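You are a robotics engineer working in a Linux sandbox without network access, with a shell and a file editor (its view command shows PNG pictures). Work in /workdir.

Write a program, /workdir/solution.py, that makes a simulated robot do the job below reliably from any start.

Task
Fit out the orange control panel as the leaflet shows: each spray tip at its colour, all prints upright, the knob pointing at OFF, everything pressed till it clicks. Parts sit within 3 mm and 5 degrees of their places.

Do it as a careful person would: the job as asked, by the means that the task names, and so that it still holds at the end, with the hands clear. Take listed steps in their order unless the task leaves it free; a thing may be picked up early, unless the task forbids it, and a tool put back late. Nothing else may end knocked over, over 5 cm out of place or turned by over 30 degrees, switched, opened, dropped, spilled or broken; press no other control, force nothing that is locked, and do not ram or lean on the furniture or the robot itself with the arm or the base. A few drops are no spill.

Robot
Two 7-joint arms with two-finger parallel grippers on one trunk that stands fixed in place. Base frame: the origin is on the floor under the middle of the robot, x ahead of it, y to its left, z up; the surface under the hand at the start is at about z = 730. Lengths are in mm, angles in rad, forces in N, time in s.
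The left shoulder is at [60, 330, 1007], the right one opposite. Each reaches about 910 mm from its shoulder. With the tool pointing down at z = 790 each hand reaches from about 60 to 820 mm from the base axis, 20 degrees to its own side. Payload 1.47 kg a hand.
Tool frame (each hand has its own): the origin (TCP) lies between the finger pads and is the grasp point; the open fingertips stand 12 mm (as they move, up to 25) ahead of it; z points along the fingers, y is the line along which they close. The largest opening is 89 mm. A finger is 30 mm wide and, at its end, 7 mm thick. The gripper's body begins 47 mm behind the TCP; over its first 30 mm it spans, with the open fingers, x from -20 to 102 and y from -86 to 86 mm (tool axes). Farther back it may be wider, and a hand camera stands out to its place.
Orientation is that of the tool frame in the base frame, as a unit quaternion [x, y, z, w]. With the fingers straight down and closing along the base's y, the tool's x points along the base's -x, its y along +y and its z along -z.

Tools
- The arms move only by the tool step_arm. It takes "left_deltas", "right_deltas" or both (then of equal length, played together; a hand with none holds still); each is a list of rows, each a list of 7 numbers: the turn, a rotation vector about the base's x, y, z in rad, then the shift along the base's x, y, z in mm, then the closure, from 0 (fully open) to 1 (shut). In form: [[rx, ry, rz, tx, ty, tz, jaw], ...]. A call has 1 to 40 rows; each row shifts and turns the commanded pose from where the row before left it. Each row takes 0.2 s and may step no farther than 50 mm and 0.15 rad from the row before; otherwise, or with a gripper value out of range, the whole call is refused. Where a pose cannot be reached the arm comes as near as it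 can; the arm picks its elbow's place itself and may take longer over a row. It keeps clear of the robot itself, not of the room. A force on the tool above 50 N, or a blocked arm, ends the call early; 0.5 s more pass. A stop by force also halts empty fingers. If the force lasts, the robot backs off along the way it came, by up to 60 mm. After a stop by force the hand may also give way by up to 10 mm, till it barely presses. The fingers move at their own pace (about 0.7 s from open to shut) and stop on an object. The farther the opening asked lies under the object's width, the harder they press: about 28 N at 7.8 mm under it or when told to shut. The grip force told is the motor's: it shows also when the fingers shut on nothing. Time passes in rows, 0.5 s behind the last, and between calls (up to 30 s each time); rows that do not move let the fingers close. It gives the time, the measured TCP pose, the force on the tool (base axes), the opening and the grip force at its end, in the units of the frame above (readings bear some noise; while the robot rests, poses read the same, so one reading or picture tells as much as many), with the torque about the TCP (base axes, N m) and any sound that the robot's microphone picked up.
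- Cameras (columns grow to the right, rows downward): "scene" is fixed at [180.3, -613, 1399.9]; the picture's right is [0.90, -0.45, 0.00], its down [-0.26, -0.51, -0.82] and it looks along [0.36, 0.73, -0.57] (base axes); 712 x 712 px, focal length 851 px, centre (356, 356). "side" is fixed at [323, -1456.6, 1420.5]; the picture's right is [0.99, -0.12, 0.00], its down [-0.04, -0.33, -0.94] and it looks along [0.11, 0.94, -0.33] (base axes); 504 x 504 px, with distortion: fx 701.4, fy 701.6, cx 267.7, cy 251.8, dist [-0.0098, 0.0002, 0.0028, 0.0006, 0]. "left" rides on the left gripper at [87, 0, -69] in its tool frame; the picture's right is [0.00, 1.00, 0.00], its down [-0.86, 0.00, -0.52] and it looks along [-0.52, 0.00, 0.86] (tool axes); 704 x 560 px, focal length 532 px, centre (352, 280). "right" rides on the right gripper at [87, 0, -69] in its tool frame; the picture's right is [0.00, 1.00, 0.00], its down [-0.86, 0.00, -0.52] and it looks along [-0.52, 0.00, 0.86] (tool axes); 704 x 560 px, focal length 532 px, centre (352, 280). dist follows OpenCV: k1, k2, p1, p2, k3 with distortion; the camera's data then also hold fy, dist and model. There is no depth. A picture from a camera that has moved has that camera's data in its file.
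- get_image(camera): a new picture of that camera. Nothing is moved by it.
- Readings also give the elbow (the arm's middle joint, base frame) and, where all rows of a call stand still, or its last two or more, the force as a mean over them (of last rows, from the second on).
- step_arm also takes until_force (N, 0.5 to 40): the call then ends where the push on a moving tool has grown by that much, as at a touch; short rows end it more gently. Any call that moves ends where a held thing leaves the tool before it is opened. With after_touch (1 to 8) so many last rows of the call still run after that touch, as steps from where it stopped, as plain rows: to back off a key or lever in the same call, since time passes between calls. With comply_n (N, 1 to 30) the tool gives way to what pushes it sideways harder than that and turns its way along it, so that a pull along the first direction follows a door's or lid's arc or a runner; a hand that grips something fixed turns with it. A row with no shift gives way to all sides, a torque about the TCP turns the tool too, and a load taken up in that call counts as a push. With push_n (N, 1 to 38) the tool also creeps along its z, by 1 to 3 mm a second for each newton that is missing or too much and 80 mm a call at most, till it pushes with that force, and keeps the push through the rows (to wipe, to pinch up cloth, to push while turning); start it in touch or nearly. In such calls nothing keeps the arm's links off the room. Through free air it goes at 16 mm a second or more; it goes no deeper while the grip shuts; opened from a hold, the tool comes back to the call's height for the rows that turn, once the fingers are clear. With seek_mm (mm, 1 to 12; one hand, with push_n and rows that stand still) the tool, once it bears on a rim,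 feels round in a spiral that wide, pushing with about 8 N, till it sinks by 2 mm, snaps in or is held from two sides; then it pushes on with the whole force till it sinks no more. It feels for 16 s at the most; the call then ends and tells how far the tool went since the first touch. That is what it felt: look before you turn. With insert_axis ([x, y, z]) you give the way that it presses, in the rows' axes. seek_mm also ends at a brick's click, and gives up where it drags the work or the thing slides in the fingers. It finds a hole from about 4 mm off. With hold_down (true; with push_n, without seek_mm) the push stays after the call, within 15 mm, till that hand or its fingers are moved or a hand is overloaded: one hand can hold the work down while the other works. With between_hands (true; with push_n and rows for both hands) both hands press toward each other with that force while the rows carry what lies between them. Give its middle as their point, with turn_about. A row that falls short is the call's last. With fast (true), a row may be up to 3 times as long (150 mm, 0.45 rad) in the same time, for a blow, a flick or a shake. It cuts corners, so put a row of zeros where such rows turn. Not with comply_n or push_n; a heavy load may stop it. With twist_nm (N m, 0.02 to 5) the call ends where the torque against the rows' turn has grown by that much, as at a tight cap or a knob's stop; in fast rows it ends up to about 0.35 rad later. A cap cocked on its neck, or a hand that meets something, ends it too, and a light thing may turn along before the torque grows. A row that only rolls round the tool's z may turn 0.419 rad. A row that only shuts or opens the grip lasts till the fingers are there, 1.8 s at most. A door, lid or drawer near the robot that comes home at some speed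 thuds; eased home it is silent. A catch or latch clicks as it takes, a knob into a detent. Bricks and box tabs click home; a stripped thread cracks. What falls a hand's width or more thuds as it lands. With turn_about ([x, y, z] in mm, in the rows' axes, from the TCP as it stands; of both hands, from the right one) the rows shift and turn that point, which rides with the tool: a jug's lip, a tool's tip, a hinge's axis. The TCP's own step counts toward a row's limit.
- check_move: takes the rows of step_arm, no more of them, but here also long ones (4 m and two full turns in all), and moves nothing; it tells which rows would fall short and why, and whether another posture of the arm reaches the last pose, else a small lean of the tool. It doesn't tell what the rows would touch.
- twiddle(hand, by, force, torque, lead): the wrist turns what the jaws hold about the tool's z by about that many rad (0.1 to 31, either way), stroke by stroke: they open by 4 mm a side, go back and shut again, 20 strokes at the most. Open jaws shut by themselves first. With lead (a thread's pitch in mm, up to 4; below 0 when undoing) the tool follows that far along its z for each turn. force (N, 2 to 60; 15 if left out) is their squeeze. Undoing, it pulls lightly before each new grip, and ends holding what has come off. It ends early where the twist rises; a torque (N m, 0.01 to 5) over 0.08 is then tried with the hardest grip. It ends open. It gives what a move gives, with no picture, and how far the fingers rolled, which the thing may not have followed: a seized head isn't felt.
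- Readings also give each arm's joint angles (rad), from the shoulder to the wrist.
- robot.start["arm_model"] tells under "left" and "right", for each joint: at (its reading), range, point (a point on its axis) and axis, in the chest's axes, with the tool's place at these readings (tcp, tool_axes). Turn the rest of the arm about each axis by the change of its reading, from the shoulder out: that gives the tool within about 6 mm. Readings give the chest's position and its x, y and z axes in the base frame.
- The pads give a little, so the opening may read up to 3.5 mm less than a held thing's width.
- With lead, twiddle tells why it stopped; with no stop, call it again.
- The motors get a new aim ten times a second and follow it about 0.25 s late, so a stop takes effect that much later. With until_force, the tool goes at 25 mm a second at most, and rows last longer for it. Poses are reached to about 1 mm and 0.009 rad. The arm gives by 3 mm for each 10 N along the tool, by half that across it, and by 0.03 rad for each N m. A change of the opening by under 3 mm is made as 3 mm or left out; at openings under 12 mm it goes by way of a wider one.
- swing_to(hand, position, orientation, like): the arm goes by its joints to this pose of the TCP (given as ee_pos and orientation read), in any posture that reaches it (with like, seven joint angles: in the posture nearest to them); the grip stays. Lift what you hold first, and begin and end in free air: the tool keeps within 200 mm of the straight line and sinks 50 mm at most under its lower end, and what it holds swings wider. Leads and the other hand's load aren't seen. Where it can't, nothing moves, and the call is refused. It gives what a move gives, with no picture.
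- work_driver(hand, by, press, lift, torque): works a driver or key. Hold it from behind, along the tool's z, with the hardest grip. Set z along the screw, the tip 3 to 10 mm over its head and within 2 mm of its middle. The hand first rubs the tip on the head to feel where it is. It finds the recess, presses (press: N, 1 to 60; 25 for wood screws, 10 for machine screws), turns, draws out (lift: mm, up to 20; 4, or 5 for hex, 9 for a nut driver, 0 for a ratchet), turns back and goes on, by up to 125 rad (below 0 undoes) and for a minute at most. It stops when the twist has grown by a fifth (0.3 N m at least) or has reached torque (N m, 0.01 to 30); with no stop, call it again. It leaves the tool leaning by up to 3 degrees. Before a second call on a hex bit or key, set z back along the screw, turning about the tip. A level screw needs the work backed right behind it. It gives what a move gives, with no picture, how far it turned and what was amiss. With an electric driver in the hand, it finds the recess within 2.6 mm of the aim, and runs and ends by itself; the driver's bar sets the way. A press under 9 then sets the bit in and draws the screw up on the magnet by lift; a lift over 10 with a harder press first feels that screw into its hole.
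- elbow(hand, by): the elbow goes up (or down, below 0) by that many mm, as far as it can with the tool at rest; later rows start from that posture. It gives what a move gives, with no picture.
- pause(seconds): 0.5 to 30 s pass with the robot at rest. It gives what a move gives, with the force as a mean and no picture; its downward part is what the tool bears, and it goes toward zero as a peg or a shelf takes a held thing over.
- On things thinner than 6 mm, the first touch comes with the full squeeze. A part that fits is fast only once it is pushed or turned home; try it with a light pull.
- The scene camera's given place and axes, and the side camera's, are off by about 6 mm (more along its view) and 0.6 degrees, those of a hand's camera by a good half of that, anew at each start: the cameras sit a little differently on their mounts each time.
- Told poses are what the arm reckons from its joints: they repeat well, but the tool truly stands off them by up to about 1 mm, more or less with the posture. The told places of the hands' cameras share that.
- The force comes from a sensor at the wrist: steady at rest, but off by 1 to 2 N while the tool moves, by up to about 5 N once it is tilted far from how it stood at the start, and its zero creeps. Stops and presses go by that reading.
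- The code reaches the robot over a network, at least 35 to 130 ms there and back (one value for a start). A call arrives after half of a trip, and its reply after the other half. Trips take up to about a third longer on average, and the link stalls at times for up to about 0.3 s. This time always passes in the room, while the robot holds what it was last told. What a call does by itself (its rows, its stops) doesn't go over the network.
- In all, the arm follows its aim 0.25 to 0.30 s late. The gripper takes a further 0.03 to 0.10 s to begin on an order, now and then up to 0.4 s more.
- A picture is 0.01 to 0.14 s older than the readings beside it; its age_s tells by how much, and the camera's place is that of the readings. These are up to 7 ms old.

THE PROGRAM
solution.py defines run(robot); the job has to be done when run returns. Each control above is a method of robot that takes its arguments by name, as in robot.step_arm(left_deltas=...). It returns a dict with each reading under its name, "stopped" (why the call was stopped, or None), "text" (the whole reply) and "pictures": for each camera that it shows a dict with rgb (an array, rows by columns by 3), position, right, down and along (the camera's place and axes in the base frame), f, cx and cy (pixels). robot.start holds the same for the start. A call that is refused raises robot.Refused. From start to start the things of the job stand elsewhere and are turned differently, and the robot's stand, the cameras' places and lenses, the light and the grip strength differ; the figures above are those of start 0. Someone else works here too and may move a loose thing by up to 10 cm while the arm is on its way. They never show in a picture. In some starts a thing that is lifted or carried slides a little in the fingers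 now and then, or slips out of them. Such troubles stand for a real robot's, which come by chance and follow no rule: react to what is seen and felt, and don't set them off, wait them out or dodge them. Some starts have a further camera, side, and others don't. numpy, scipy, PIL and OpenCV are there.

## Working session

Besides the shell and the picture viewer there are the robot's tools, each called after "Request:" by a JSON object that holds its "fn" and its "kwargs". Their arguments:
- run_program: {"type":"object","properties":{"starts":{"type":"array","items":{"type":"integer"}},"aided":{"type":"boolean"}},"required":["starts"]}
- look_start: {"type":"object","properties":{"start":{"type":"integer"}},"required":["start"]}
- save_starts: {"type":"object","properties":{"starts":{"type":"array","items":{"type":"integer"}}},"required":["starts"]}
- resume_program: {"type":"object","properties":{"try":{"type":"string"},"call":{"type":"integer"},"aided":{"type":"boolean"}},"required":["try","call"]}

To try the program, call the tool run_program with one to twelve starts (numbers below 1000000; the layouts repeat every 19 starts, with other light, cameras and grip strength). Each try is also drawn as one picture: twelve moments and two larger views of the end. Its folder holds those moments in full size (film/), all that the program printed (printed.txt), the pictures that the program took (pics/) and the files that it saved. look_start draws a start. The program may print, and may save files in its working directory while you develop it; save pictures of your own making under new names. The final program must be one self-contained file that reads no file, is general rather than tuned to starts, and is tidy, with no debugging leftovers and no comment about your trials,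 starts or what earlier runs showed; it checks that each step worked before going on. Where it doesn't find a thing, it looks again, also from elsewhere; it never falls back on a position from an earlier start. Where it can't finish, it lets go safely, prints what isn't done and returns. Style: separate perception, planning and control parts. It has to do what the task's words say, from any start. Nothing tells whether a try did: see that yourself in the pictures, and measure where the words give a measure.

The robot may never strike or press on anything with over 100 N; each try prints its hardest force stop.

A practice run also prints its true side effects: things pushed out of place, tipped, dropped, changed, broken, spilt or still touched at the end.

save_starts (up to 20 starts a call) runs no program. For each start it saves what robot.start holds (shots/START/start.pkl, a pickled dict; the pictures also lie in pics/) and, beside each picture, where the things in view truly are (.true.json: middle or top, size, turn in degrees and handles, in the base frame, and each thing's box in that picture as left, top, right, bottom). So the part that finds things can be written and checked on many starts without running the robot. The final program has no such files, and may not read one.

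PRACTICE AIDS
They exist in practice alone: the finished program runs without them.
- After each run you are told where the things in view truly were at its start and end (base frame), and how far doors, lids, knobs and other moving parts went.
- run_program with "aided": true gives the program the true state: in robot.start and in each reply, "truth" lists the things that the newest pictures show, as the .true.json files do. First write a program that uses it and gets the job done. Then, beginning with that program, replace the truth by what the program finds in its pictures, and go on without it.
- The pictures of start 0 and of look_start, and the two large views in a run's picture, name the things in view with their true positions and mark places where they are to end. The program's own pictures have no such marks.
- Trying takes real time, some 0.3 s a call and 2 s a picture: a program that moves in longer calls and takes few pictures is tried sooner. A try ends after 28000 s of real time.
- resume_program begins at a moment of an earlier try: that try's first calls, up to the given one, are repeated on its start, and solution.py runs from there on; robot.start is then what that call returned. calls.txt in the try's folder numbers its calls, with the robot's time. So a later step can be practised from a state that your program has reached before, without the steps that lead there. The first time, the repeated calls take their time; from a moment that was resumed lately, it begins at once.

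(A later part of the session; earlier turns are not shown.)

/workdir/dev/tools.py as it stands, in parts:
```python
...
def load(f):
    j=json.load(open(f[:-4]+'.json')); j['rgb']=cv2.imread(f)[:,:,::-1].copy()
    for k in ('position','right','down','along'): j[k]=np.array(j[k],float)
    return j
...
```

```bash
cd /workdir && grep -n "stopped on its way\|met something on its way down" solution.py; cat src/60_control.py 2>/dev/null | sed -n 1,260p; ls src dev
```

```text
2053:            raise Setback(f"the {self.name} hand met something on its way down")
2130:            raise Setback(f"the {self.name} arm was stopped on its way")
# =============================================================================
# Control
# =============================================================================


class Setback(Exception):
    """A step did not work; the job looks again and retries."""


class NoWay(Setback):
    """An arm can't get to a pose."""


TROUBLES = (Setback, ValueError, cv2.error)


class Hand:
    """One arm with its gripper and camera."""

    def __init__(self, robot, name, room):
        self.robot, self.name = robot, name
        self.kin = Kinematics(robot.start["arm_model"][name], np.array(robot.start["chest position"], float))
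        self.planner = ArmPlanner(self.kin, room)
        self.camera = Camera()
        self.other = None
        self.load = None
        self.closure = 0.0
        self.clicks = 0
        self.read(robot.start)
        self.aim = self.pose.copy()

    def read(self, reply):
        def reading(key):
            return np.array(reply[f"{self.name}_{key}"], float)
        self.pose = frame(Rotation.from_quat(reading("orientation")).as_matrix(), reading("ee_pos"))
        self.joints = reading("joint angles")
        self.force = reading("mean force" if f"{self.name}_mean force" in reply else "wrist_force")
        self.opening = float(reading("opening"))
        self.squeeze = float(reading("gripper_force"))
        self.stopped = reply.get("stopped")
        self.fell_short = "out of reach" in reply["text"]
        heard = str(reply.get("heard"))
        self.clicks += heard.count("snap") + heard.count("click") - heard.count("pop")

    @property
    def has_grip(self):
        return self.squeeze > 3

    def check_load(self):
        if self.load and not self.has_grip:
            kind, self.load = self.load.kind, None
            raise Setback(f"the {kind.name} slipped out of the fingers")

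    def step(self, rows, **options):
        try:
            self.read(self.robot.step_arm(**{f"{self.name}_deltas": rows}, **options))
        except self.robot.Refused as refusal:
            self.aim = self.pose.copy()
            raise Setback(f"a move of the {self.name} hand was refused") from refusal
        if self.stopped or self.fell_short or "push_n" in options:
            self.aim = self.pose.copy()
        self.check_load()

    def rows_to(self, goal, pace):
        spin, way = turn_between(self.aim, goal), goal[:3, 3] - self.aim[:3, 3]
        count = int(np.clip(np.ceil(max(np.linalg.norm(way) / pace, np.linalg.norm(spin) / 0.12)), 1, 38))
        return [[*(spin / count).tolist(), *(way / count).tolist(), self.closure]] * count

    def still(self, count=1):
        return [[0.0] * 6 + [self.closure]] * count

    def line(self, goal, pace=30.0, until_force=None):
        """Go straight to the goal; False if something stopped the hand on the way."""
        rows = self.rows_to(goal, pace)
        self.aim = goal.copy()
        if until_force:
            self.step(rows, until_force=until_force)
        else:
            self.step(rows + self.still())
        return not self.stopped

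    def settle(self, goal, tolerance=0.4, tries=5):
        """Take out what is left between the fingertips and their goal, a little at a time."""
        tips = (0, 0, 25)
        for _ in range(tries):
            miss, spin = carry(goal, tips) - carry(self.pose, tips), turn_between(self.pose, goal)
            if np.linalg.norm(miss * (1, 1, 0.5)) < tolerance and np.linalg.norm(spin) < 0.012:
                break
            self.line(nudged(self.aim, np.r_[0.7 * miss, spin * (np.linalg.norm(spin) > 0.008)]))

    def lower_to(self, goal):
        if not self.line(goal, pace=5.0, until_force=6) and self.pose[2, 3] > goal[2, 3] + 1.5:
            note('met', twist_between(goal, self.pose), self.force)
            raise Setback(f"the {self.name} hand met something on its way down")
        if np.linalg.norm(goal[:3, 3] - self.pose[:3, 3]) > 6:
            raise Setback(f"the {self.name} hand fell short")

    def feel_down(self, depth, force):
        """Go down until something is touched, by `depth` at most."""
        self.line(moved(self.aim, -depth * UP), pace=1.0, until_force=force)

    def inward(self, pose):
        """The level direction from a pose to the shoulder."""
        return unit((self.kin.shoulder - pose[:3, 3]) * (1, 1, 0))

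    def push(self, force, over=None, **options):
        """Push down.

        As the arm gives, it drags the work outward and cocks it. With a point to stay `over`, the tool goes back
        there and leans its push toward the shoulder.
        """
        axis, rows = -UP, self.still(3)
        if over is not None:
            axis = unit(0.27 * self.inward(self.pose) - UP)
            rows[0] = [0.0, 0.0, 0.0, *(over - self.pose[:3, 3])[:2].clip(-2, 2).tolist(), 0.0, self.closure]
        self.step(rows, push_n=force, insert_axis=axis.tolist(), **options)

    def ease_off(self):
        self.rise(0.6 * max(self.force[2], 0))

    def rise(self, height):
        goal = moved(self.aim, height * UP)
        if not self.line(goal):
            self.line(goal)
        self.aim = self.pose.copy()

    def pull_free(self, height):
        """Lift what has just been gripped; False if it is stuck."""
        goal = moved(self.aim, height * UP)
        return any(self.line(goal, pace=5.0, until_force=4) for _ in range(2))

    def rest(self):
        self.step(self.still(2))

    def set_opening(self, opening):
        self.closure = float(np.clip(1 - (opening - 0.5) / FULL_OPENING, 0, 1)) if opening > 0 else 1.0
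        self.step(self.still(2))

    def let_go(self, opening):
        self.load = None
        self.set_opening(opening)

    def leave_below(self):
        """Set what the hand holds, if anything, on whatever lies under it."""
        if self.load:
            self.line(moved(self.aim, (TABLE_Z - self.pose[2, 3]) * UP), pace=5.0, until_force=3)
            self.let_go(self.opening + 10)
            self.get_clear()

    def look(self):
        self.rest()
        return View(self.robot.get_image(camera=self.name)["pictures"][self.name], self.pose, self.opening, self.camera)

    def way_to(self, posture):
        return self.planner.route(self.joints, posture, self.other.planner.outline(self.other.joints))

    def swing_leg(self, posture, goal=None, halvings=3):
        """One swing; where the robot refuses it, the same way in halves."""
        goal = self.kin.pose_at(posture) if goal is None else goal
        try:
            self.read(self.robot.swing_to(hand=self.name, position=goal[:3, 3].tolist(), like=posture.tolist(),
                                          orientation=Rotation.from_matrix(goal[:3, :3]).as_quat().tolist()))
        except self.robot.Refused as refusal:
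            note('refused', halvings, str(refusal), str(self.joints.round(2)), str(posture.round(2)))
            if not halvings:
                raise NoWay(f"the {self.name} arm can't swing there") from refusal
            self.swing_leg((self.joints + posture) / 2, None, halvings - 1)
            self.swing_leg(posture, goal, halvings - 1)
        self.aim = self.pose.copy()
        self.check_load()
        if self.stopped:
            raise Setback(f"the {self.name} arm was stopped on its way")

    def swing(self, goal, posture):
        """Go by the joints to a pose in free air, if need be by way of the arm's rest."""
        route = self.way_to(posture)
        if route is None and posture is not self.planner.rest_posture:
            self.park()
            route = self.way_to(posture)
        if route is None:
            raise NoWay(f"the {self.name} arm has no clear way")
        for stop in route[:-1]:
            self.swing_leg(stop)
        self.swing_leg(posture, goal)

    def get_clear(self):
        """Go up into free air, and higher still until the arm has a way back to its rest."""
        if self.pose[2, 3] < TABLE_Z + 130:
            self.rise(TABLE_Z + 150 - self.pose[2, 3])
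        for _ in range(3):
            if not self.way_to(self.planner.rest_posture):
                self.rise(60)

    def raise_elbow(self):
        """An elbow that is folded inward goes up, once the wrist has been rolled away from its limit."""
        if abs(self.joints[2]) > 1.5:
            roll = self.joints - [0, 0, 0, 0, 0, 0, 1.3 * np.sign(self.joints[6])]
            self.line(self.kin.pose_at(roll))
            self.read(self.robot.elbow(hand=self.name, by=200))
            upright = np.r_[self.joints[0] + self.joints[2], 0, 0, self.joints[3:]]
            self.swing(self.kin.pose_at(upright), upright)

    @property
    def is_parked(self):
        return np.linalg.norm(self.planner.rest_pose[:3, 3] - self.pose[:3, 3]) < 20

    def park(self):
        if not self.is_parked:
            self.swing(self.planner.rest_pose, self.planner.rest_posture)

    def take_over(self):
        self.other.park()


dev:
base.py
check.py
collect.py
cross.py
drops.py
drops2.py
edit.py
exp.py
final.py
fitdim.py
kin0.py
knobdrop.py
lib.py
notes.py
t16.py
tools.py

src:
10_geometry.py
20_things.py
30_views.py
32_calib.py
33_mosaic.py
34_search.py
35_prints.py
36_close.py
38_bench.py
40_kinematics.py
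45_room.py
47_grasps.py
60_control.py
70_scout.py
80_job.py
```

```bash
cd /workdir && ls runs/045_start130/pics | sort -n | head -150 | grep -v json | tr '\n' ' '; echo; f=$(ls runs/045_start130/pics/*.json | sort -n | sed -n 20p); echo $f; cat $f | head -c 1200; echo; cat dev/exp.py; cat dev/lib.py | head -80
```

```text
000_left.png 000_right.png 000_scene.png 000_side.png 011_left.png 014_left.png 018_left.png 021_left.png 025_left.png 028_left.png 034_right.png 038_right.png 041_right.png 045_right.png 048_right.png 052_right.png 059_left.png 062_left.png 066_left.png 070_left.png 077_right.png 081_right.png 087_left.png 091_left.png 097_left.png 100_left.png 104_left.png 108_left.png 112_left.png 115_left.png 118_left.png 122_left.png 125_left.png 130_right.png 134_right.png 137_right.png 141_right.png 144_right.png 147_right.png 153_left.png 156_left.png 160_left.png 163_left.png 166_left.png 171_left.png 174_left.png 177_left.png 181_left.png 184_left.png 188_left.png 192_left.png 206_left.png 209_left.png 212_left.png 226_left.png 232_left.png 244_left.png 247_left.png 263_left.png 267_left.png 270_left.png 282_left.png 289_left.png 305_left.png 308_left.png 325_left.png 328_left.png 331_left.png 344_left.png 351_left.png 367_left.png 370_left.png 380_left.png 383_left.png 387_left.png 
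runs/045_start130/pics/070_left.json
{"position": [779.2, 45.3, 992.3], "right": [-0.5162, -0.8565, 0.0022], "down": [-0.7513, 0.4541, 0.479], "along": [-0.4113, 0.2456, -0.8778], "f": 531.8, "cx": 352.0, "cy": 280.0, "age_s": 0.018}
_resume('036_start86',617)
import pickle,sys,glob,time,os,json
_src=''.join(open(f).read() for f in sorted(glob.glob('/workdir/src/*.py')))
exec(compile(_src,'ALL','exec'))
def note(*a): pass
open('/workdir/tmp/ALL.py','w').write(_src)
np.set_printoptions(precision=2,suppress=True,linewidth=170)
def middle_of(x): return x.middle
def rundir(s):
    return sorted(d for d in glob.glob(f'/workdir/runs/0*_start{s}') if os.path.exists(d+'/log.pkl') and int(d.split('/')[-1][:3])>=8)[0]
def loadlog(s): return pickle.load(open(rundir(s)+'/log.pkl','rb'))
def told(pic):
    return frame(Rotation.from_matrix(np.array([pic['right'],pic['down'],pic['along']]).T).as_matrix(),pic['position'])
def tr(D,name): return [t for t in D['truth'] if name in t['name']]
def kind_of(t):
    for k in KINDS:
        if all(w in t['name'] for w in k.name.split()) and t['name']!='control panel': return k
def mounts(): return pickle.load(open('/workdir/tmp/mounts.pkl','rb'))
def loadviews(s,tags=('survey',),calibrated=True):
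    D=loadlog(s); cams={h:Camera() for h in ('left','right')}
    if calibrated:
        C=mounts()
        for h in cams: cams[h].mount=C[s,h][0]
    V=[View(l['pic'],l['pose'],l['opening'],cams[l['hand']]) for l in D['log'] if l['tag'] in tags]
    for c in cams.values(): learn_tint(c,[v for v in V if v.camera is c])
    return D,V,cams
def show(m): return np.ascontiguousarray(m[::-1,::-1])
KN={k.name:k for k in KINDS}
def loadbench(s):
    f=f'/workdir/tmp/bench{s}.pkl'
    P,R,wall,leaf,S=pickle.load(open(f'/workdir/tmp/scene{s}.pkl','rb'))
    TR=pickle.load(open('/workdir/tmp/truth.pkl','rb'))
    b=Bench(Room(wall,leaf),P,R)
    for n,p in TR[s][1:]:
        c=[Sighting(KN[n],q,sc) for m,q,sc in S if m==n and np.linalg.norm(middle_of(Sighting(KN[n],q,0))-middle_of(Sighting(KN[n],p,0)))<7]
        x=c[0] if c else Sighting(KN[n],p,0)
        if KN[n].has_print: x.pose=p
        b.loose.append(x)
    b.clutter=Clutter.__new__(Clutter)
    if not os.path.exists(f):
        D,V,cams=loadviews(s,('survey','panel'))
        pickle.dump(np.float16(Clutter(V,b.things(),(b.room.distance(MAP_POINTS)>8)&(MAP_POINTS[...,0]>250)).gaps),open(f,'wb'))
    b.clutter.gaps=np.float32(pickle.load(open(f,'rb')))
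    st=pickle.load(open(f'/workdir/shots/{s}/start.pkl','rb'))
    arms={h:ArmPlanner(Kinematics(st['arm_model'][h],np.array(st['chest position'],float)),b.room) for h in ('left','right')}
    for a,o in (('left','right'),('right','left')): arms[a].parked_arm=arms[o].outline(arms[o].rest_posture)
    return b,arms
def pitch_of(g):
    z=g.pose[:3,2]
    if g.is_rough: return 'E%d_%d'%(round(np.degrees(np.arccos(abs(g.pose[2,1]).clip(0,1)))),g.width)
    return int(round(np.degrees(np.arctan2(g.pose[2,0],-g.pose[2,2]))))
def runviews(run):
    d=glob.glob(f'/workdir/runs/{run}*')[0]; out={}
    files={int(os.path.basename(f).split('_')[0]):f for f in glob.glob(d+'/pics/*.png') if not os.path.basename(f).startswith('000')}
    f=open(d+'/views.pkl','rb'); recs=[]
    while True:
        try: recs.append(pickle.load(f))
        except EOFError: break
    loads={}
    for (c,h,tool,op,mount,tint,*ld),k in zip(recs,sorted(files)):
        out[c]=(files[k],tool,op,Camera(mount,tint)); loads[c]=Load(KN[ld[0][0]],*ld[0][1:]) if ld and ld[0] else None
    def get(c):
        f,tool,op,cam=out[c]; j=json.load(open(f[:-4]+'.json')); j['rgb']=cv2.imread(f)[:,:,::-1].copy()
        return View(j,tool,op,cam)
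    get.calls=sorted(out); get.dir=d; get.loads=loads
    return get
def state(run,c):
    d=glob.glob(f'/workdir/runs/{run}*')[0]
    cs=sorted(int(os.path.basename(f)[5:-4]) for f in glob.glob(d+'/state*.pkl')); return pickle.load(open(d+'/state%d.pkl'%max(x for x in cs if x<=c),'rb'))
def crop(v,things=(),centre=None,r=110,out=440,gamma=.6,label=''):
    c=v.project(np.asarray(centre if centre is not None else things[0][1][:3,3],float)); k=out/(2*r)
    M=np.array([[k,0,out/2-k*(c[0]-.5)-.5],[0,k,out/2-k*(c[1]-.5)-.5]])
    im=cv2.warpAffine((255*(v.picture.rgb()/255).clip(0,1)**gamma).astype(np.uint8)[...,::-1].copy(),M,(out,out),flags=cv2.INTER_CUBIC)
    for sh,p in things:
        for u in v.edges_of(sh,p)[1]: cv2.circle(im,tuple(np.int32((u-c)*k+out/2)),0,(0,255,0),-1)
    cv2.putText(im,str(label),(5,18),0,.55,(255,255,0),1)
    return im
def sheet(tiles,n=4,f='/workdir/tmp/m1.jpg'):
    tiles=list(tiles)
    while len(tiles)%n: tiles.append(0*tiles[0])
    cv2.imwrite(f,np.vstack([np.hstack(tiles[i:i+n]) for i in range(0,len(tiles),n)]),[1,90])
```

```bash
cd /workdir && python3 - <<'E'
import glob, json, os, numpy as np
run='045_start130'
calls=[l.split() for l in open(f'runs/{run}/calls.txt')]
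pics=sorted((int(os.path.basename(f).split('_')[0]),f) for f in glob.glob(f'runs/{run}/pics/*.json') if not os.path.basename(f).startswith('000'))
k=0; out=[]; t0=0; seq=''
for c in calls:
    n,t,name=int(c[0]),float(c[1]),c[3]
    if name=='get_image':
        no,f=pics[k]; k+=1; j=json.load(open(f))
        if 140<n<480: print(n,t,os.path.basename(f)[:-5],np.round(j['position']).astype(int),np.round(j['along'],2),'|',seq)
        seq=''
    else: seq+=('S' if name=='swing_to' else '')+'%.0f '%(t-t0)
    t0=t
E
```

```text
144 290.7 171_left [ 362  136 1001] [ 0.4   0.17 -0.9 ] | 25 S5 1 
147 293.9 174_left [ 478   86 1012] [-0.    0.34 -0.94] | S2 1 
150 299.4 177_left [478 349 979] [-0.   -0.56 -0.83] | S4 1 
153 303.5 181_left [584 122 968] [-0.41  0.24 -0.88] | S3 1 
156 306.5 184_left [630 276 930] [-0.59 -0.35 -0.73] | S2 1 
160 317.3 188_left [562 206 942] [-0.5  -0.13 -0.86] | 8 S1 1 
163 322.2 192_left [562 205 872] [-0.5  -0.12 -0.86] | 4 1 
176 338.5 206_left [772 251 971] [-0.47 -0.21 -0.86] | 1 1 1 1 1 2 2 1 1 2 S2 1 
179 343.7 209_left [771 251 891] [-0.47 -0.21 -0.86] | 4 1 
182 346.8 212_left [772 250 870] [-0.47 -0.2  -0.86] | 2 1 
195 361.0 226_left [773 250 861] [-0.48 -0.2  -0.86] | 1 1 1 1 1 1 1 1 1 3 1 1 
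201 367.7 232_left [772 252 977] [-0.47 -0.21 -0.86] | 1 2 2 S1 1 
212 391.1 244_left [465 355 943] [ 0.44 -0.26 -0.86] | 4 1 4 1 1 1 2 4 S3 1 
215 396.1 247_left [464 355 871] [ 0.45 -0.26 -0.85] | 4 1 
230 416.0 263_left [779 200 971] [-0.47 -0.21 -0.86] | 2 2 1 1 1 1 1 2 2 1 2 1 S3 1 
233 421.4 267_left [781 199 892] [-0.47 -0.21 -0.86] | 4 1 
236 424.5 270_left [781 199 870] [-0.48 -0.21 -0.85] | 2 1 
248 437.5 282_left [781 200 860] [-0.48 -0.21 -0.85] | 1 1 1 1 1 1 1 1 2 1 1 
254 443.9 289_left [780 200 977] [-0.47 -0.21 -0.86] | 1 2 1 S1 1 
269 470.8 305_left [736 220 942] [-0.12  0.5  -0.86] | 5 1 1 1 1 1 4 1 1 1 2 4 S3 1 
272 475.6 308_left [736 219 871] [-0.12  0.51 -0.85] | 4 1 
288 495.5 325_left [628  79 971] [ 0.48  0.2  -0.85] | 2 1 1 1 1 1 1 2 1 2 1 2 2 S2 1 
291 500.9 328_left [626  83 892] [ 0.49  0.17 -0.86] | 4 1 
294 503.8 331_left [626  84 870] [ 0.5   0.17 -0.85] | 2 1 
307 517.9 344_left [625  83 861] [ 0.5   0.17 -0.85] | 1 1 1 1 1 1 1 1 1 2 1 1 
313 524.7 351_left [628  80 978] [ 0.48  0.2  -0.86] | 1 2 2 S1 1 
328 554.5 367_left [592 393 961] [ 0.28 -0.17 -0.95] | 5 1 1 1 1 1 4 1 1 1 2 3 S6 1 
331 559.3 370_left [591 393 891] [ 0.28 -0.17 -0.94] | 4 1 
341 575.3 380_left [744  -5 990] [-0.13  0.3  -0.94] | 2 1 2 2 1 2 1 S5 1 
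344 580.7 383_left [744  -6 909] [-0.13  0.3  -0.94] | 4 1 
347 583.6 387_left [744  -6 888] [-0.13  0.3  -0.94] | 2 1 
360 597.7 400_left [744  -5 879] [-0.13  0.3  -0.94] | 1 1 1 1 1 1 1 1 1 2 1 1 
366 605.3 406_left [789  32 998] [-0.3   0.12 -0.95] | 2 2 1 S2 1 
381 631.9 422_left [472 445 960] [ 0.22 -0.24 -0.95] | 5 1 1 1 1 1 4 1 1 1 2 2 S3 1 
384 636.7 425_left [473 445 891] [ 0.22 -0.24 -0.94] | 4 1 
394 651.4 436_left [790 -16 991] [-0.3   0.12 -0.95] | 2 1 2 2 1 2 1 S3 1 
397 656.8 439_left [790 -16 909] [-0.3   0.12 -0.95] | 4 1 
400 659.8 442_left [791 -16 887] [-0.31  0.12 -0.94] | 2 1 
413 673.9 455_left [791 -16 879] [-0.31  0.12 -0.94] | 1 1 1 1 1 1 1 1 1 2 1 1 
419 680.7 462_left [797 -19 998] [-0.3   0.12 -0.95] | 1 2 2 S1 1 
431 704.5 474_left [485  83 948] [-0.45  0.25 -0.86] | 4 1 4 1 1 1 1 2 4 S2 1 
436 710.5 479_left [490  91 948] [-0.47  0.21 -0.86] | 2 2 S1 1 
439 716.0 483_left [489  91 877] [-0.47  0.21 -0.86] | 4 1 
455 737.5 499_left [539 169 973] [ 0.47  0.21 -0.86] | 2 1 1 1 1 1 1 2 1 1 1 1 2 S4 1 
458 742.9 502_left [540 170 898] [ 0.47  0.2  -0.86] | 4 1 
461 746.3 505_left [539 169 877] [ 0.47  0.21 -0.86] | 2 1 
474 760.2 519_left [540 169 861] [ 0.47  0.21 -0.86] | 1 1 1 1 1 1 1 1 2 1 1 1 
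```

View /workdir/runs/045_start130/film.png

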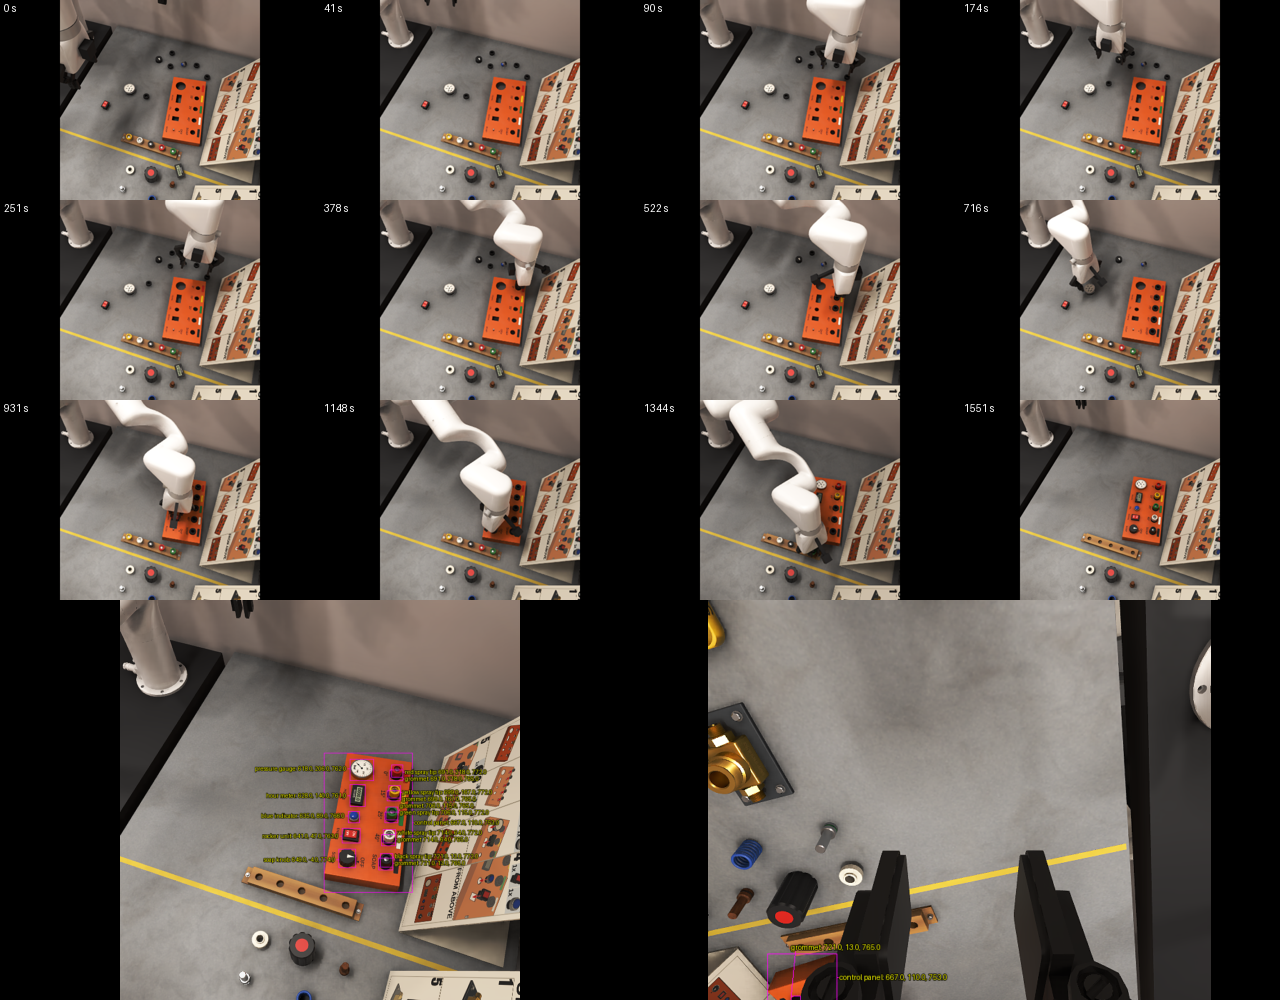

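```bash
cd /workdir && cat src/80_job.py; sed -n 260,420p src/60_control.py
```

```text
class Fitter:
    """Takes, carries, inserts and presses parts, and checks each of these."""

    def __init__(self, hands, bench):
        self.hands, self.bench = hands, bench
        self.last_hold = None

    def planner(self, but=None):
        return PartPlanner({name: hand.planner for name, hand in self.hands.items()}, self.bench, but)

    def go_over(self, hold):
        hand, self.last_hold = self.hands[hold.hand], hold
        hand.take_over()
        hand.swing(moved(hold.tool, PartPlanner.LIFT * UP), hold.posture)
        return hand

    def aim_at(self, hand, part, hold, planned):
        """Look at the part again: the tool's pose for the hold now, or None if that needs a new plan."""
        view = hand.look()
        seen = sight_closely(part, view)
        note('seen', seen.score, twist_between(part.pose, seen.pose))
        part.looks += 1
        if seen.score < (0.2 if part.is_inspected or part.looks > 1 else 0.3) or part.looks > 10:
            self.bench.discard(part)
            raise Setback(f"the {part.kind.name} isn't where it was")
        part.pose = seen.pose
        sight_neighbours(self.bench, part, view)
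        tool = part.pose @ inverse(planned) @ hold.tool
        if gap_xy(planned, part.pose) > 10 or np.linalg.norm(turn_between(planned, part.pose)) > 0.15:
            return None
        return tool if np.isfinite(self.planner(part).room_for(tool[None], hold.opening)[0]) else None

    def take(self, part, hold):
        """Pick the part up; False if it lies otherwise than was planned for."""
        kind, grasp, planned = part.kind, hold.grasp, part.pose
        self.hands[hold.hand].set_opening(max(hold.opening + 15, 60))
        hand = self.go_over(hold)
        tool = self.aim_at(hand, part, hold, planned)
        if tool is not None:
            hand.lower_to(moved(tool, 40 * UP))
            tool = self.aim_at(hand, part, hold, planned)
        if tool is None:
            hand.line(moved(hold.tool, PartPlanner.LIFT * UP))
            return False
        self.bench.loose.remove(part)
        hand.set_opening(hold.opening)
        hand.lower_to(moved(tool, 25 * UP))
        hand.settle(moved(tool, 25 * UP))
        hand.lower_to(moved(hand.aim, -25 * UP))
        hand.settle(tool, 0.6, 3)
        hand.set_opening(grasp.width - 10)
        hand.rest()
        note('grip', hand.opening, grasp.width, hand.squeeze, hand.force, twist_between(tool, hand.pose))
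        if not hand.has_grip or abs(hand.opening - grasp.width) > (15 if grasp.is_rough or kind.is_soft else 3.5):
            raise Setback(f"the fingers missed the {kind.name}")
        held = inverse(turn(z=hold.spin * kind.has_print) @ grasp.pose)
        held[[0, 2], 3] = (inverse(hand.pose) @ part.pose)[[0, 2], 3]
        if not hand.pull_free(20):
            raise Setback(f"the {kind.name} is stuck")
        hand.load = Load(kind, held, hand.pose[2, :3].copy())
        hand.rise(PartPlanner.LIFT - 20)
        return True

    def shove(self, part, transfer):
        """Slide the part over the table with the shut fingers."""
        self.hands[transfer.take.hand].set_opening(0)
        hand, way = self.go_over(transfer.take), transfer.leave.tool[:3, 3] - transfer.take.tool[:3, 3]
        planned = part.pose
        tool = self.aim_at(hand, part, transfer.take, planned)
        if tool is not None:
            hand.lower_to(tool)
            hand.line(moved(tool, way), pace=4.0, until_force=5)
            note('shoved', twist_between(tool, hand.pose), hand.force)
            part.pose = moved(transfer.pose, (hand.pose[:3, 3] - transfer.leave.tool[:3, 3]) * (1, 1, 0))
            hand.line(moved(hand.aim, -5 * unit(way)))
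            hand.rise(PartPlanner.LIFT)

    @staticmethod
    def look_at_load(hand):
        view = hand.look()
        hand.load.pose = sight_in_hand(hand.load, view)
        return view

    def put_down(self, hold, pose):
        """Set the held part on the table at the pose. Returns where it should now be seen."""
        hand = self.go_over(hold)
        kind, tool = hand.load.kind, hold.tool
        if not hold.grasp.is_rough:
            self.look_at_load(hand)
            exact = spun_like(pose, tool @ hand.load.pose) @ inverse(hand.load.pose)
            if np.linalg.norm(turn_between(tool, exact)) < 0.3:
                tool = exact
        pose = spun_like(pose, tool @ hand.load.pose)
        hand.lower_to(moved(tool, 14 * UP))
        hand.feel_down(18, 2.5)
        note('down', twist_between(tool, hand.pose), hand.stopped is not None)
        hand.let_go(hold.opening)
        pose = moved(pose, (hand.pose[:3, 3] - tool[:3, 3]) * (1, 1, 0))
        hand.rise(PartPlanner.LIFT)
        return Sighting(kind, pose, 1.0)

    def set_aside(self, hand):
        """Put down a part that can't go where it was meant to."""
        grasp = Grasp(inverse(hand.load.pose), hand.opening)
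        if way := self.planner().way_down(hand.name, hand.load.kind, grasp):
            self.put_down(*way)
        else:
            hand.leave_below()

    def track_panel(self, view, held=()):
        panel, support = find_panel(self.bench, view, held)
        note('panel', support, twist_between(self.bench.panel, panel))
        if support < 0.35:
            raise Setback("the panel isn't where it was")
        self.bench.panel = panel

    def aim_for_seat(self, hand, seat, hold):
        """Look at the held part and the panel: the tool's pose with the part home."""
        kind, view = seat.kind, self.look_at_load(hand)
        self.track_panel(view, [(kind.shape, hand.pose @ hand.load.pose)])
        goal = self.bench.panel @ seat.local
        home = (goal if kind.has_print else spun_like(goal, hold.tool @ hand.load.pose)) @ inverse(hand.load.pose)
        room = self.planner().room_for(moved(home, (0.6 * kind.entry + 1) * UP)[None], hand.opening)[0]
        if np.isinf(room) or np.linalg.norm(turn_between(hold.tool, home)) > 0.35:
            raise Setback(f"the {kind.name} lies badly in the fingers")
        return home

    @staticmethod
    def work_in(hand, home):
        """Ease the held part into its hole, feeling round for it where it catches; False if it doesn't go."""
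        kind, stalled = hand.load.kind, False
        hand.feel_down(kind.entry + 1.5, 3)
        note('touch', twist_between(home, hand.pose), hand.force, hand.stopped is not None)
        while (left := hand.pose[2, 3] - home[2, 3]) > kind.well_in + 0.7:
            if seeks := stalled or left > kind.entry - 1:
                hand.push(10, seek_mm=3)
            else:
                hand.push(7, comply_n=1)
            note('seek' if seeks else 'push', twist_between(home, hand.pose), hand.force)
            stalled = hand.pose[2, 3] - home[2, 3] > left - 0.7
            if stalled and left < 0.6 * kind.entry:
                break
            if stalled and seeks:
                return False
        hand.ease_off()
        return True

    def holds_upright(self, hand):
        """False if the part has tipped in the fingers, so that the hand has gone down without it."""
        self.look_at_load(hand)
        note('lean', hand.load.kind.name, np.degrees(np.arccos((hand.pose @ hand.load.pose)[2, 2].clip(-1, 1))))
        return (hand.pose @ hand.load.pose)[2, 2] > np.cos(0.25)

    def insert(self, seat, hold):
        """Bring the held part into its seat, as far as it slides."""
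        hand, entry = self.go_over(hold), seat.kind.entry
        for heights in ((25, 4, 1.5), (4, 1.5), (4, 1.5)):
            for height in heights:
                home = self.aim_for_seat(hand, seat, hold)
                hand.lower_to(moved(home, (entry + height) * UP))
            hand.settle(moved(home, (entry + 1.5) * UP), 0.25, 8)
            note('hover', twist_between(home, hand.pose))
            clicks = hand.clicks
            if self.work_in(hand, home) and self.holds_upright(hand):
                hand.let_go(hold.opening)
                seat.filled, seat.has_clicked, seat.presses = True, hand.clicks > clicks, 0
                hand.rise(PartPlanner.LIFT - 10)
                return
            hand.rise(home[2, 3] + entry + 20 - hand.pose[2, 3])
        raise Setback(f"the {seat.kind.name} didn't go in")

    def hold_to_press(self, seat):
        """The handiest hold on a seated part. Open fingers would slide off it along the line in which the arm gives."""
        def cost(hold):
            hand = self.hands[hold.hand]
            slide = (hold.opening > 0) * abs(hold.tool[:3, 1] @ hand.inward(hold.tool))
            way = np.abs(hold.posture - hand.joints).max() + hand.is_parked
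            return hold.cost + hold.grasp.cost + 0.5 * slide + 0.1 * way

        pose = self.bench.panel @ seat.local
        if not (holds := self.planner(seat).holds(seat.kind, pose, presses_of(seat.kind), tilt_cost=0.8)):
            raise Setback(f"no hand has room to press the {seat.kind.name}")
        return min(holds, key=cost)

    def check_print(self, seat, view):
        """A part whose print isn't upright counts as loose again, so that it is taken out and put in anew."""
        seen = sight_seated(self.bench, seat, view)
        note('seated', seen.score, twist_between(self.bench.panel @ seat.local, seen.pose))
        if seen.score > 0.3 and abs(turn_between(self.bench.panel, seen.pose)[2]) > 0.06:
            seat.filled = False
            self.bench.loose.insert(0, seen)
            raise Setback(f"the {seat.kind.name} isn't upright")

    def touch_head(self, seat):
        """Set the fingertips on the seated part. Returns the hand, and its pose with the part home."""
        kind, planned, hold = seat.kind, self.bench.panel, self.hold_to_press(seat)
        self.hands[hold.hand].set_opening(hold.opening)
        hand = self.go_over(hold)
        view = hand.look()
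        self.track_panel(view)
        if kind.has_print:
            self.check_print(seat, view)
        home = self.bench.panel @ inverse(planned) @ hold.tool
        hand.lower_to(moved(home, (kind.entry + 8) * UP))
        hand.settle(moved(home, (kind.entry + 8) * UP))
        hand.feel_down(kind.entry + 12, 3)
        note('top', twist_between(home, hand.pose), hand.force)
        return hand, home

    def press(self, seat):
        """Press on the part until it has clicked and is down. One that stays up three times is put in anew."""
        hand, home = self.touch_head(seat)
        kind, clicks, spot = seat.kind, hand.clicks, hand.pose[:3, 3]
        seat.presses += 1

        def proud():
            return hand.pose[2, 3] - home[2, 3]

        for _ in range(3):
            hand.push(7)
            note('   7', twist_between(home, hand.pose), hand.force)
            if proud() < kind.well_in + 0.5:
                break
        seat.filled = seat.has_clicked or hand.clicks > clicks or -4 < proud() < kind.well_in + 2
        if not seat.filled:
            raise Setback(f"the {kind.name} doesn't sit in its seat")
        for force in (17, 21, 25, 30, 36):
            hand.push(force, over=spot)
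            note('  ', force, twist_between(home, hand.pose), hand.force)
            seat.has_clicked |= hand.clicks > clicks
            if proud() < (2 if seat.has_clicked else -4):
                break
        seat.has_clicked &= proud() < 2.5
        seat.filled = proud() < 2.5 or seat.presses < 3
        seat.home = seat.has_clicked or (seat.presses > 1 and -4 < proud() < 1)
        hand.rise(PartPlanner.LIFT + 15)
        if not seat.home:
            raise Setback(f"the {kind.name} hasn't clicked")

    def withdraw(self, hand):
        """Bring a hand up from wherever a setback left it, and put down what it still holds."""
        if self.last_hold:
            self.bench.bad_holds.append(self.last_hold.tool)
            self.last_hold = None
        if hand.has_grip and not hand.load:
            hand.set_opening(hand.opening + 10)
        hand.get_clear()
        if hand.load:
            self.set_aside(hand)


# =============================================================================
# The job
# =============================================================================


class Job:
    MOST_SETBACKS = 8
    MOST_MOVES = 200

    def __init__(self, robot):
        self.bench = Bench(Room())
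        self.hands = {name: Hand(robot, name, self.bench.room) for name in ("left", "right")}
        for hand, other in itertools.permutations(self.hands.values()):
            hand.other = other
            hand.planner.parked_arm = other.planner.outline(other.planner.rest_posture)
        self.scout = Scout(self.hands, self.bench)
        self.fitter = Fitter(self.hands, self.bench)

    def parts_for(self, seats):
        """The loose parts for these seats. One that has fallen on the panel is in the way, and goes first."""
        parts = [part for part in self.bench.loose if any(seat.kind is part.kind for seat in seats)]
        return list(filter(self.bench.is_on_panel, parts))[:1] or parts

    def next_move(self, seats):
        """The easiest way to bring a part to one of the seats: (seat, part, transfers), or None."""
        moves, parts = [], self.parts_for(seats)
        for seat in seats:
            kind, goal = seat.kind, self.bench.panel @ seat.local
            own = [part for part in parts if part.kind is kind]
            if not own or any(other.kind is kind for other, _, _ in moves):
                continue
            at_seat = self.fitter.planner(own[0]).holds_at_seat(kind, goal)
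            for part in own:
                most = min((cost_of(route) for _, _, route in moves), default=np.inf)
                if route := self.fitter.planner(part).route(kind, part.pose, at_seat, goal, most):
                    moves.append((seat, part, route))
        return moves[-1] if moves else None

    def free_a_part(self, seats):
        """Slide one of the seats' parts out of a place where it can't be taken."""
        for part in self.parts_for(seats):
            if transfer := self.fitter.planner(part).shove(part):
                note('== shove', part.kind.name, part.pose[:3, 3], transfer.pose[:3, 3], transfer.take.hand, pitch_of(transfer.take.grasp))
                self.fitter.shove(part, transfer)
                return
        for part in self.parts_for(seats):
            self.bench.discard(part)
        raise Setback(f"no part can be brought to {seats[0]}")

    def advance(self, seats):
        """One move toward filling the seats of a step."""
        if started := [seat for seat in seats if seat.filled]:
            self.fitter.press(started[0])
        elif move := self.next_move(seats):
            self.bring(*move)
        else:
            self.free_a_part(seats)

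    def bring(self, seat, part, route):
        """The first transfer of the part's route to the seat."""
        note('==', seat.kind.name, part.pose[:3, 3], 'up%.0f'%np.degrees(np.arccos(part.pose[2,2].clip(-1,1))), [(t.take.hand, pitch_of(t.take.grasp), round(t.cost, 1)) for t in route])
        if not self.fitter.take(part, route[0].take):
            return
        if len(route) > 1:
            self.bench.loose.insert(0, self.fitter.put_down(route[0].leave, route[0].pose))
        else:
            self.fitter.insert(seat, route[0].leave)

    def open_seats(self):
        """What is left of the first step that isn't done."""
        return next(filter(None, ([seat for seat in step if not seat.home] for step in self.bench.steps)), [])

    def recover(self):
        hand = min(self.hands.values(), key=lambda hand: hand.is_parked)
        self.fitter.withdraw(hand)
        if self.bench.first_clutter:
            self.scout.look_again(hand)

    def work(self):
        """Go on until the job is done, or until setbacks keep one seat from being filled."""
        setbacks, troubled = Counter(), False
        for _ in range(self.MOST_MOVES):
            progress = sum(seat.home for seat in self.bench.seats)
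            try:
                if troubled:
                    self.recover()
                    troubled = False
                elif not self.bench.first_clutter:
                    self.hands["right"].park()
                    self.hands["left"].raise_elbow()
                    self.scout.survey()
                elif self.open_seats():
                    self.advance(self.open_seats())
                else:
                    return
            except TROUBLES as trouble:
                print(f"Setback: {trouble}.")
                note('SETBACK', repr(trouble), '' if isinstance(trouble, Setback) else __import__('traceback').format_exc())
                setbacks[progress] += 1
                troubled = True
                if setbacks[progress] > self.MOST_SETBACKS:
                    return

    def finish(self):
        for hand in sorted(self.hands.values(), key=lambda hand: hand.is_parked):
            for action in (self.fitter.withdraw, Hand.leave_below, Hand.park):
                try:
                    action(hand)
                except TROUBLES as trouble:
                    print(f"While withdrawing: {trouble}.")
        undone = [str(seat) for seat in self.bench.seats if not seat.home] if self.bench.steps else ["everything"]
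        print("Not done: " + "; ".join(undone) + "." if undone else "The panel is fitted out.")


def run(robot):
    job = Job(robot)
    job.work()
    job.finish()
```

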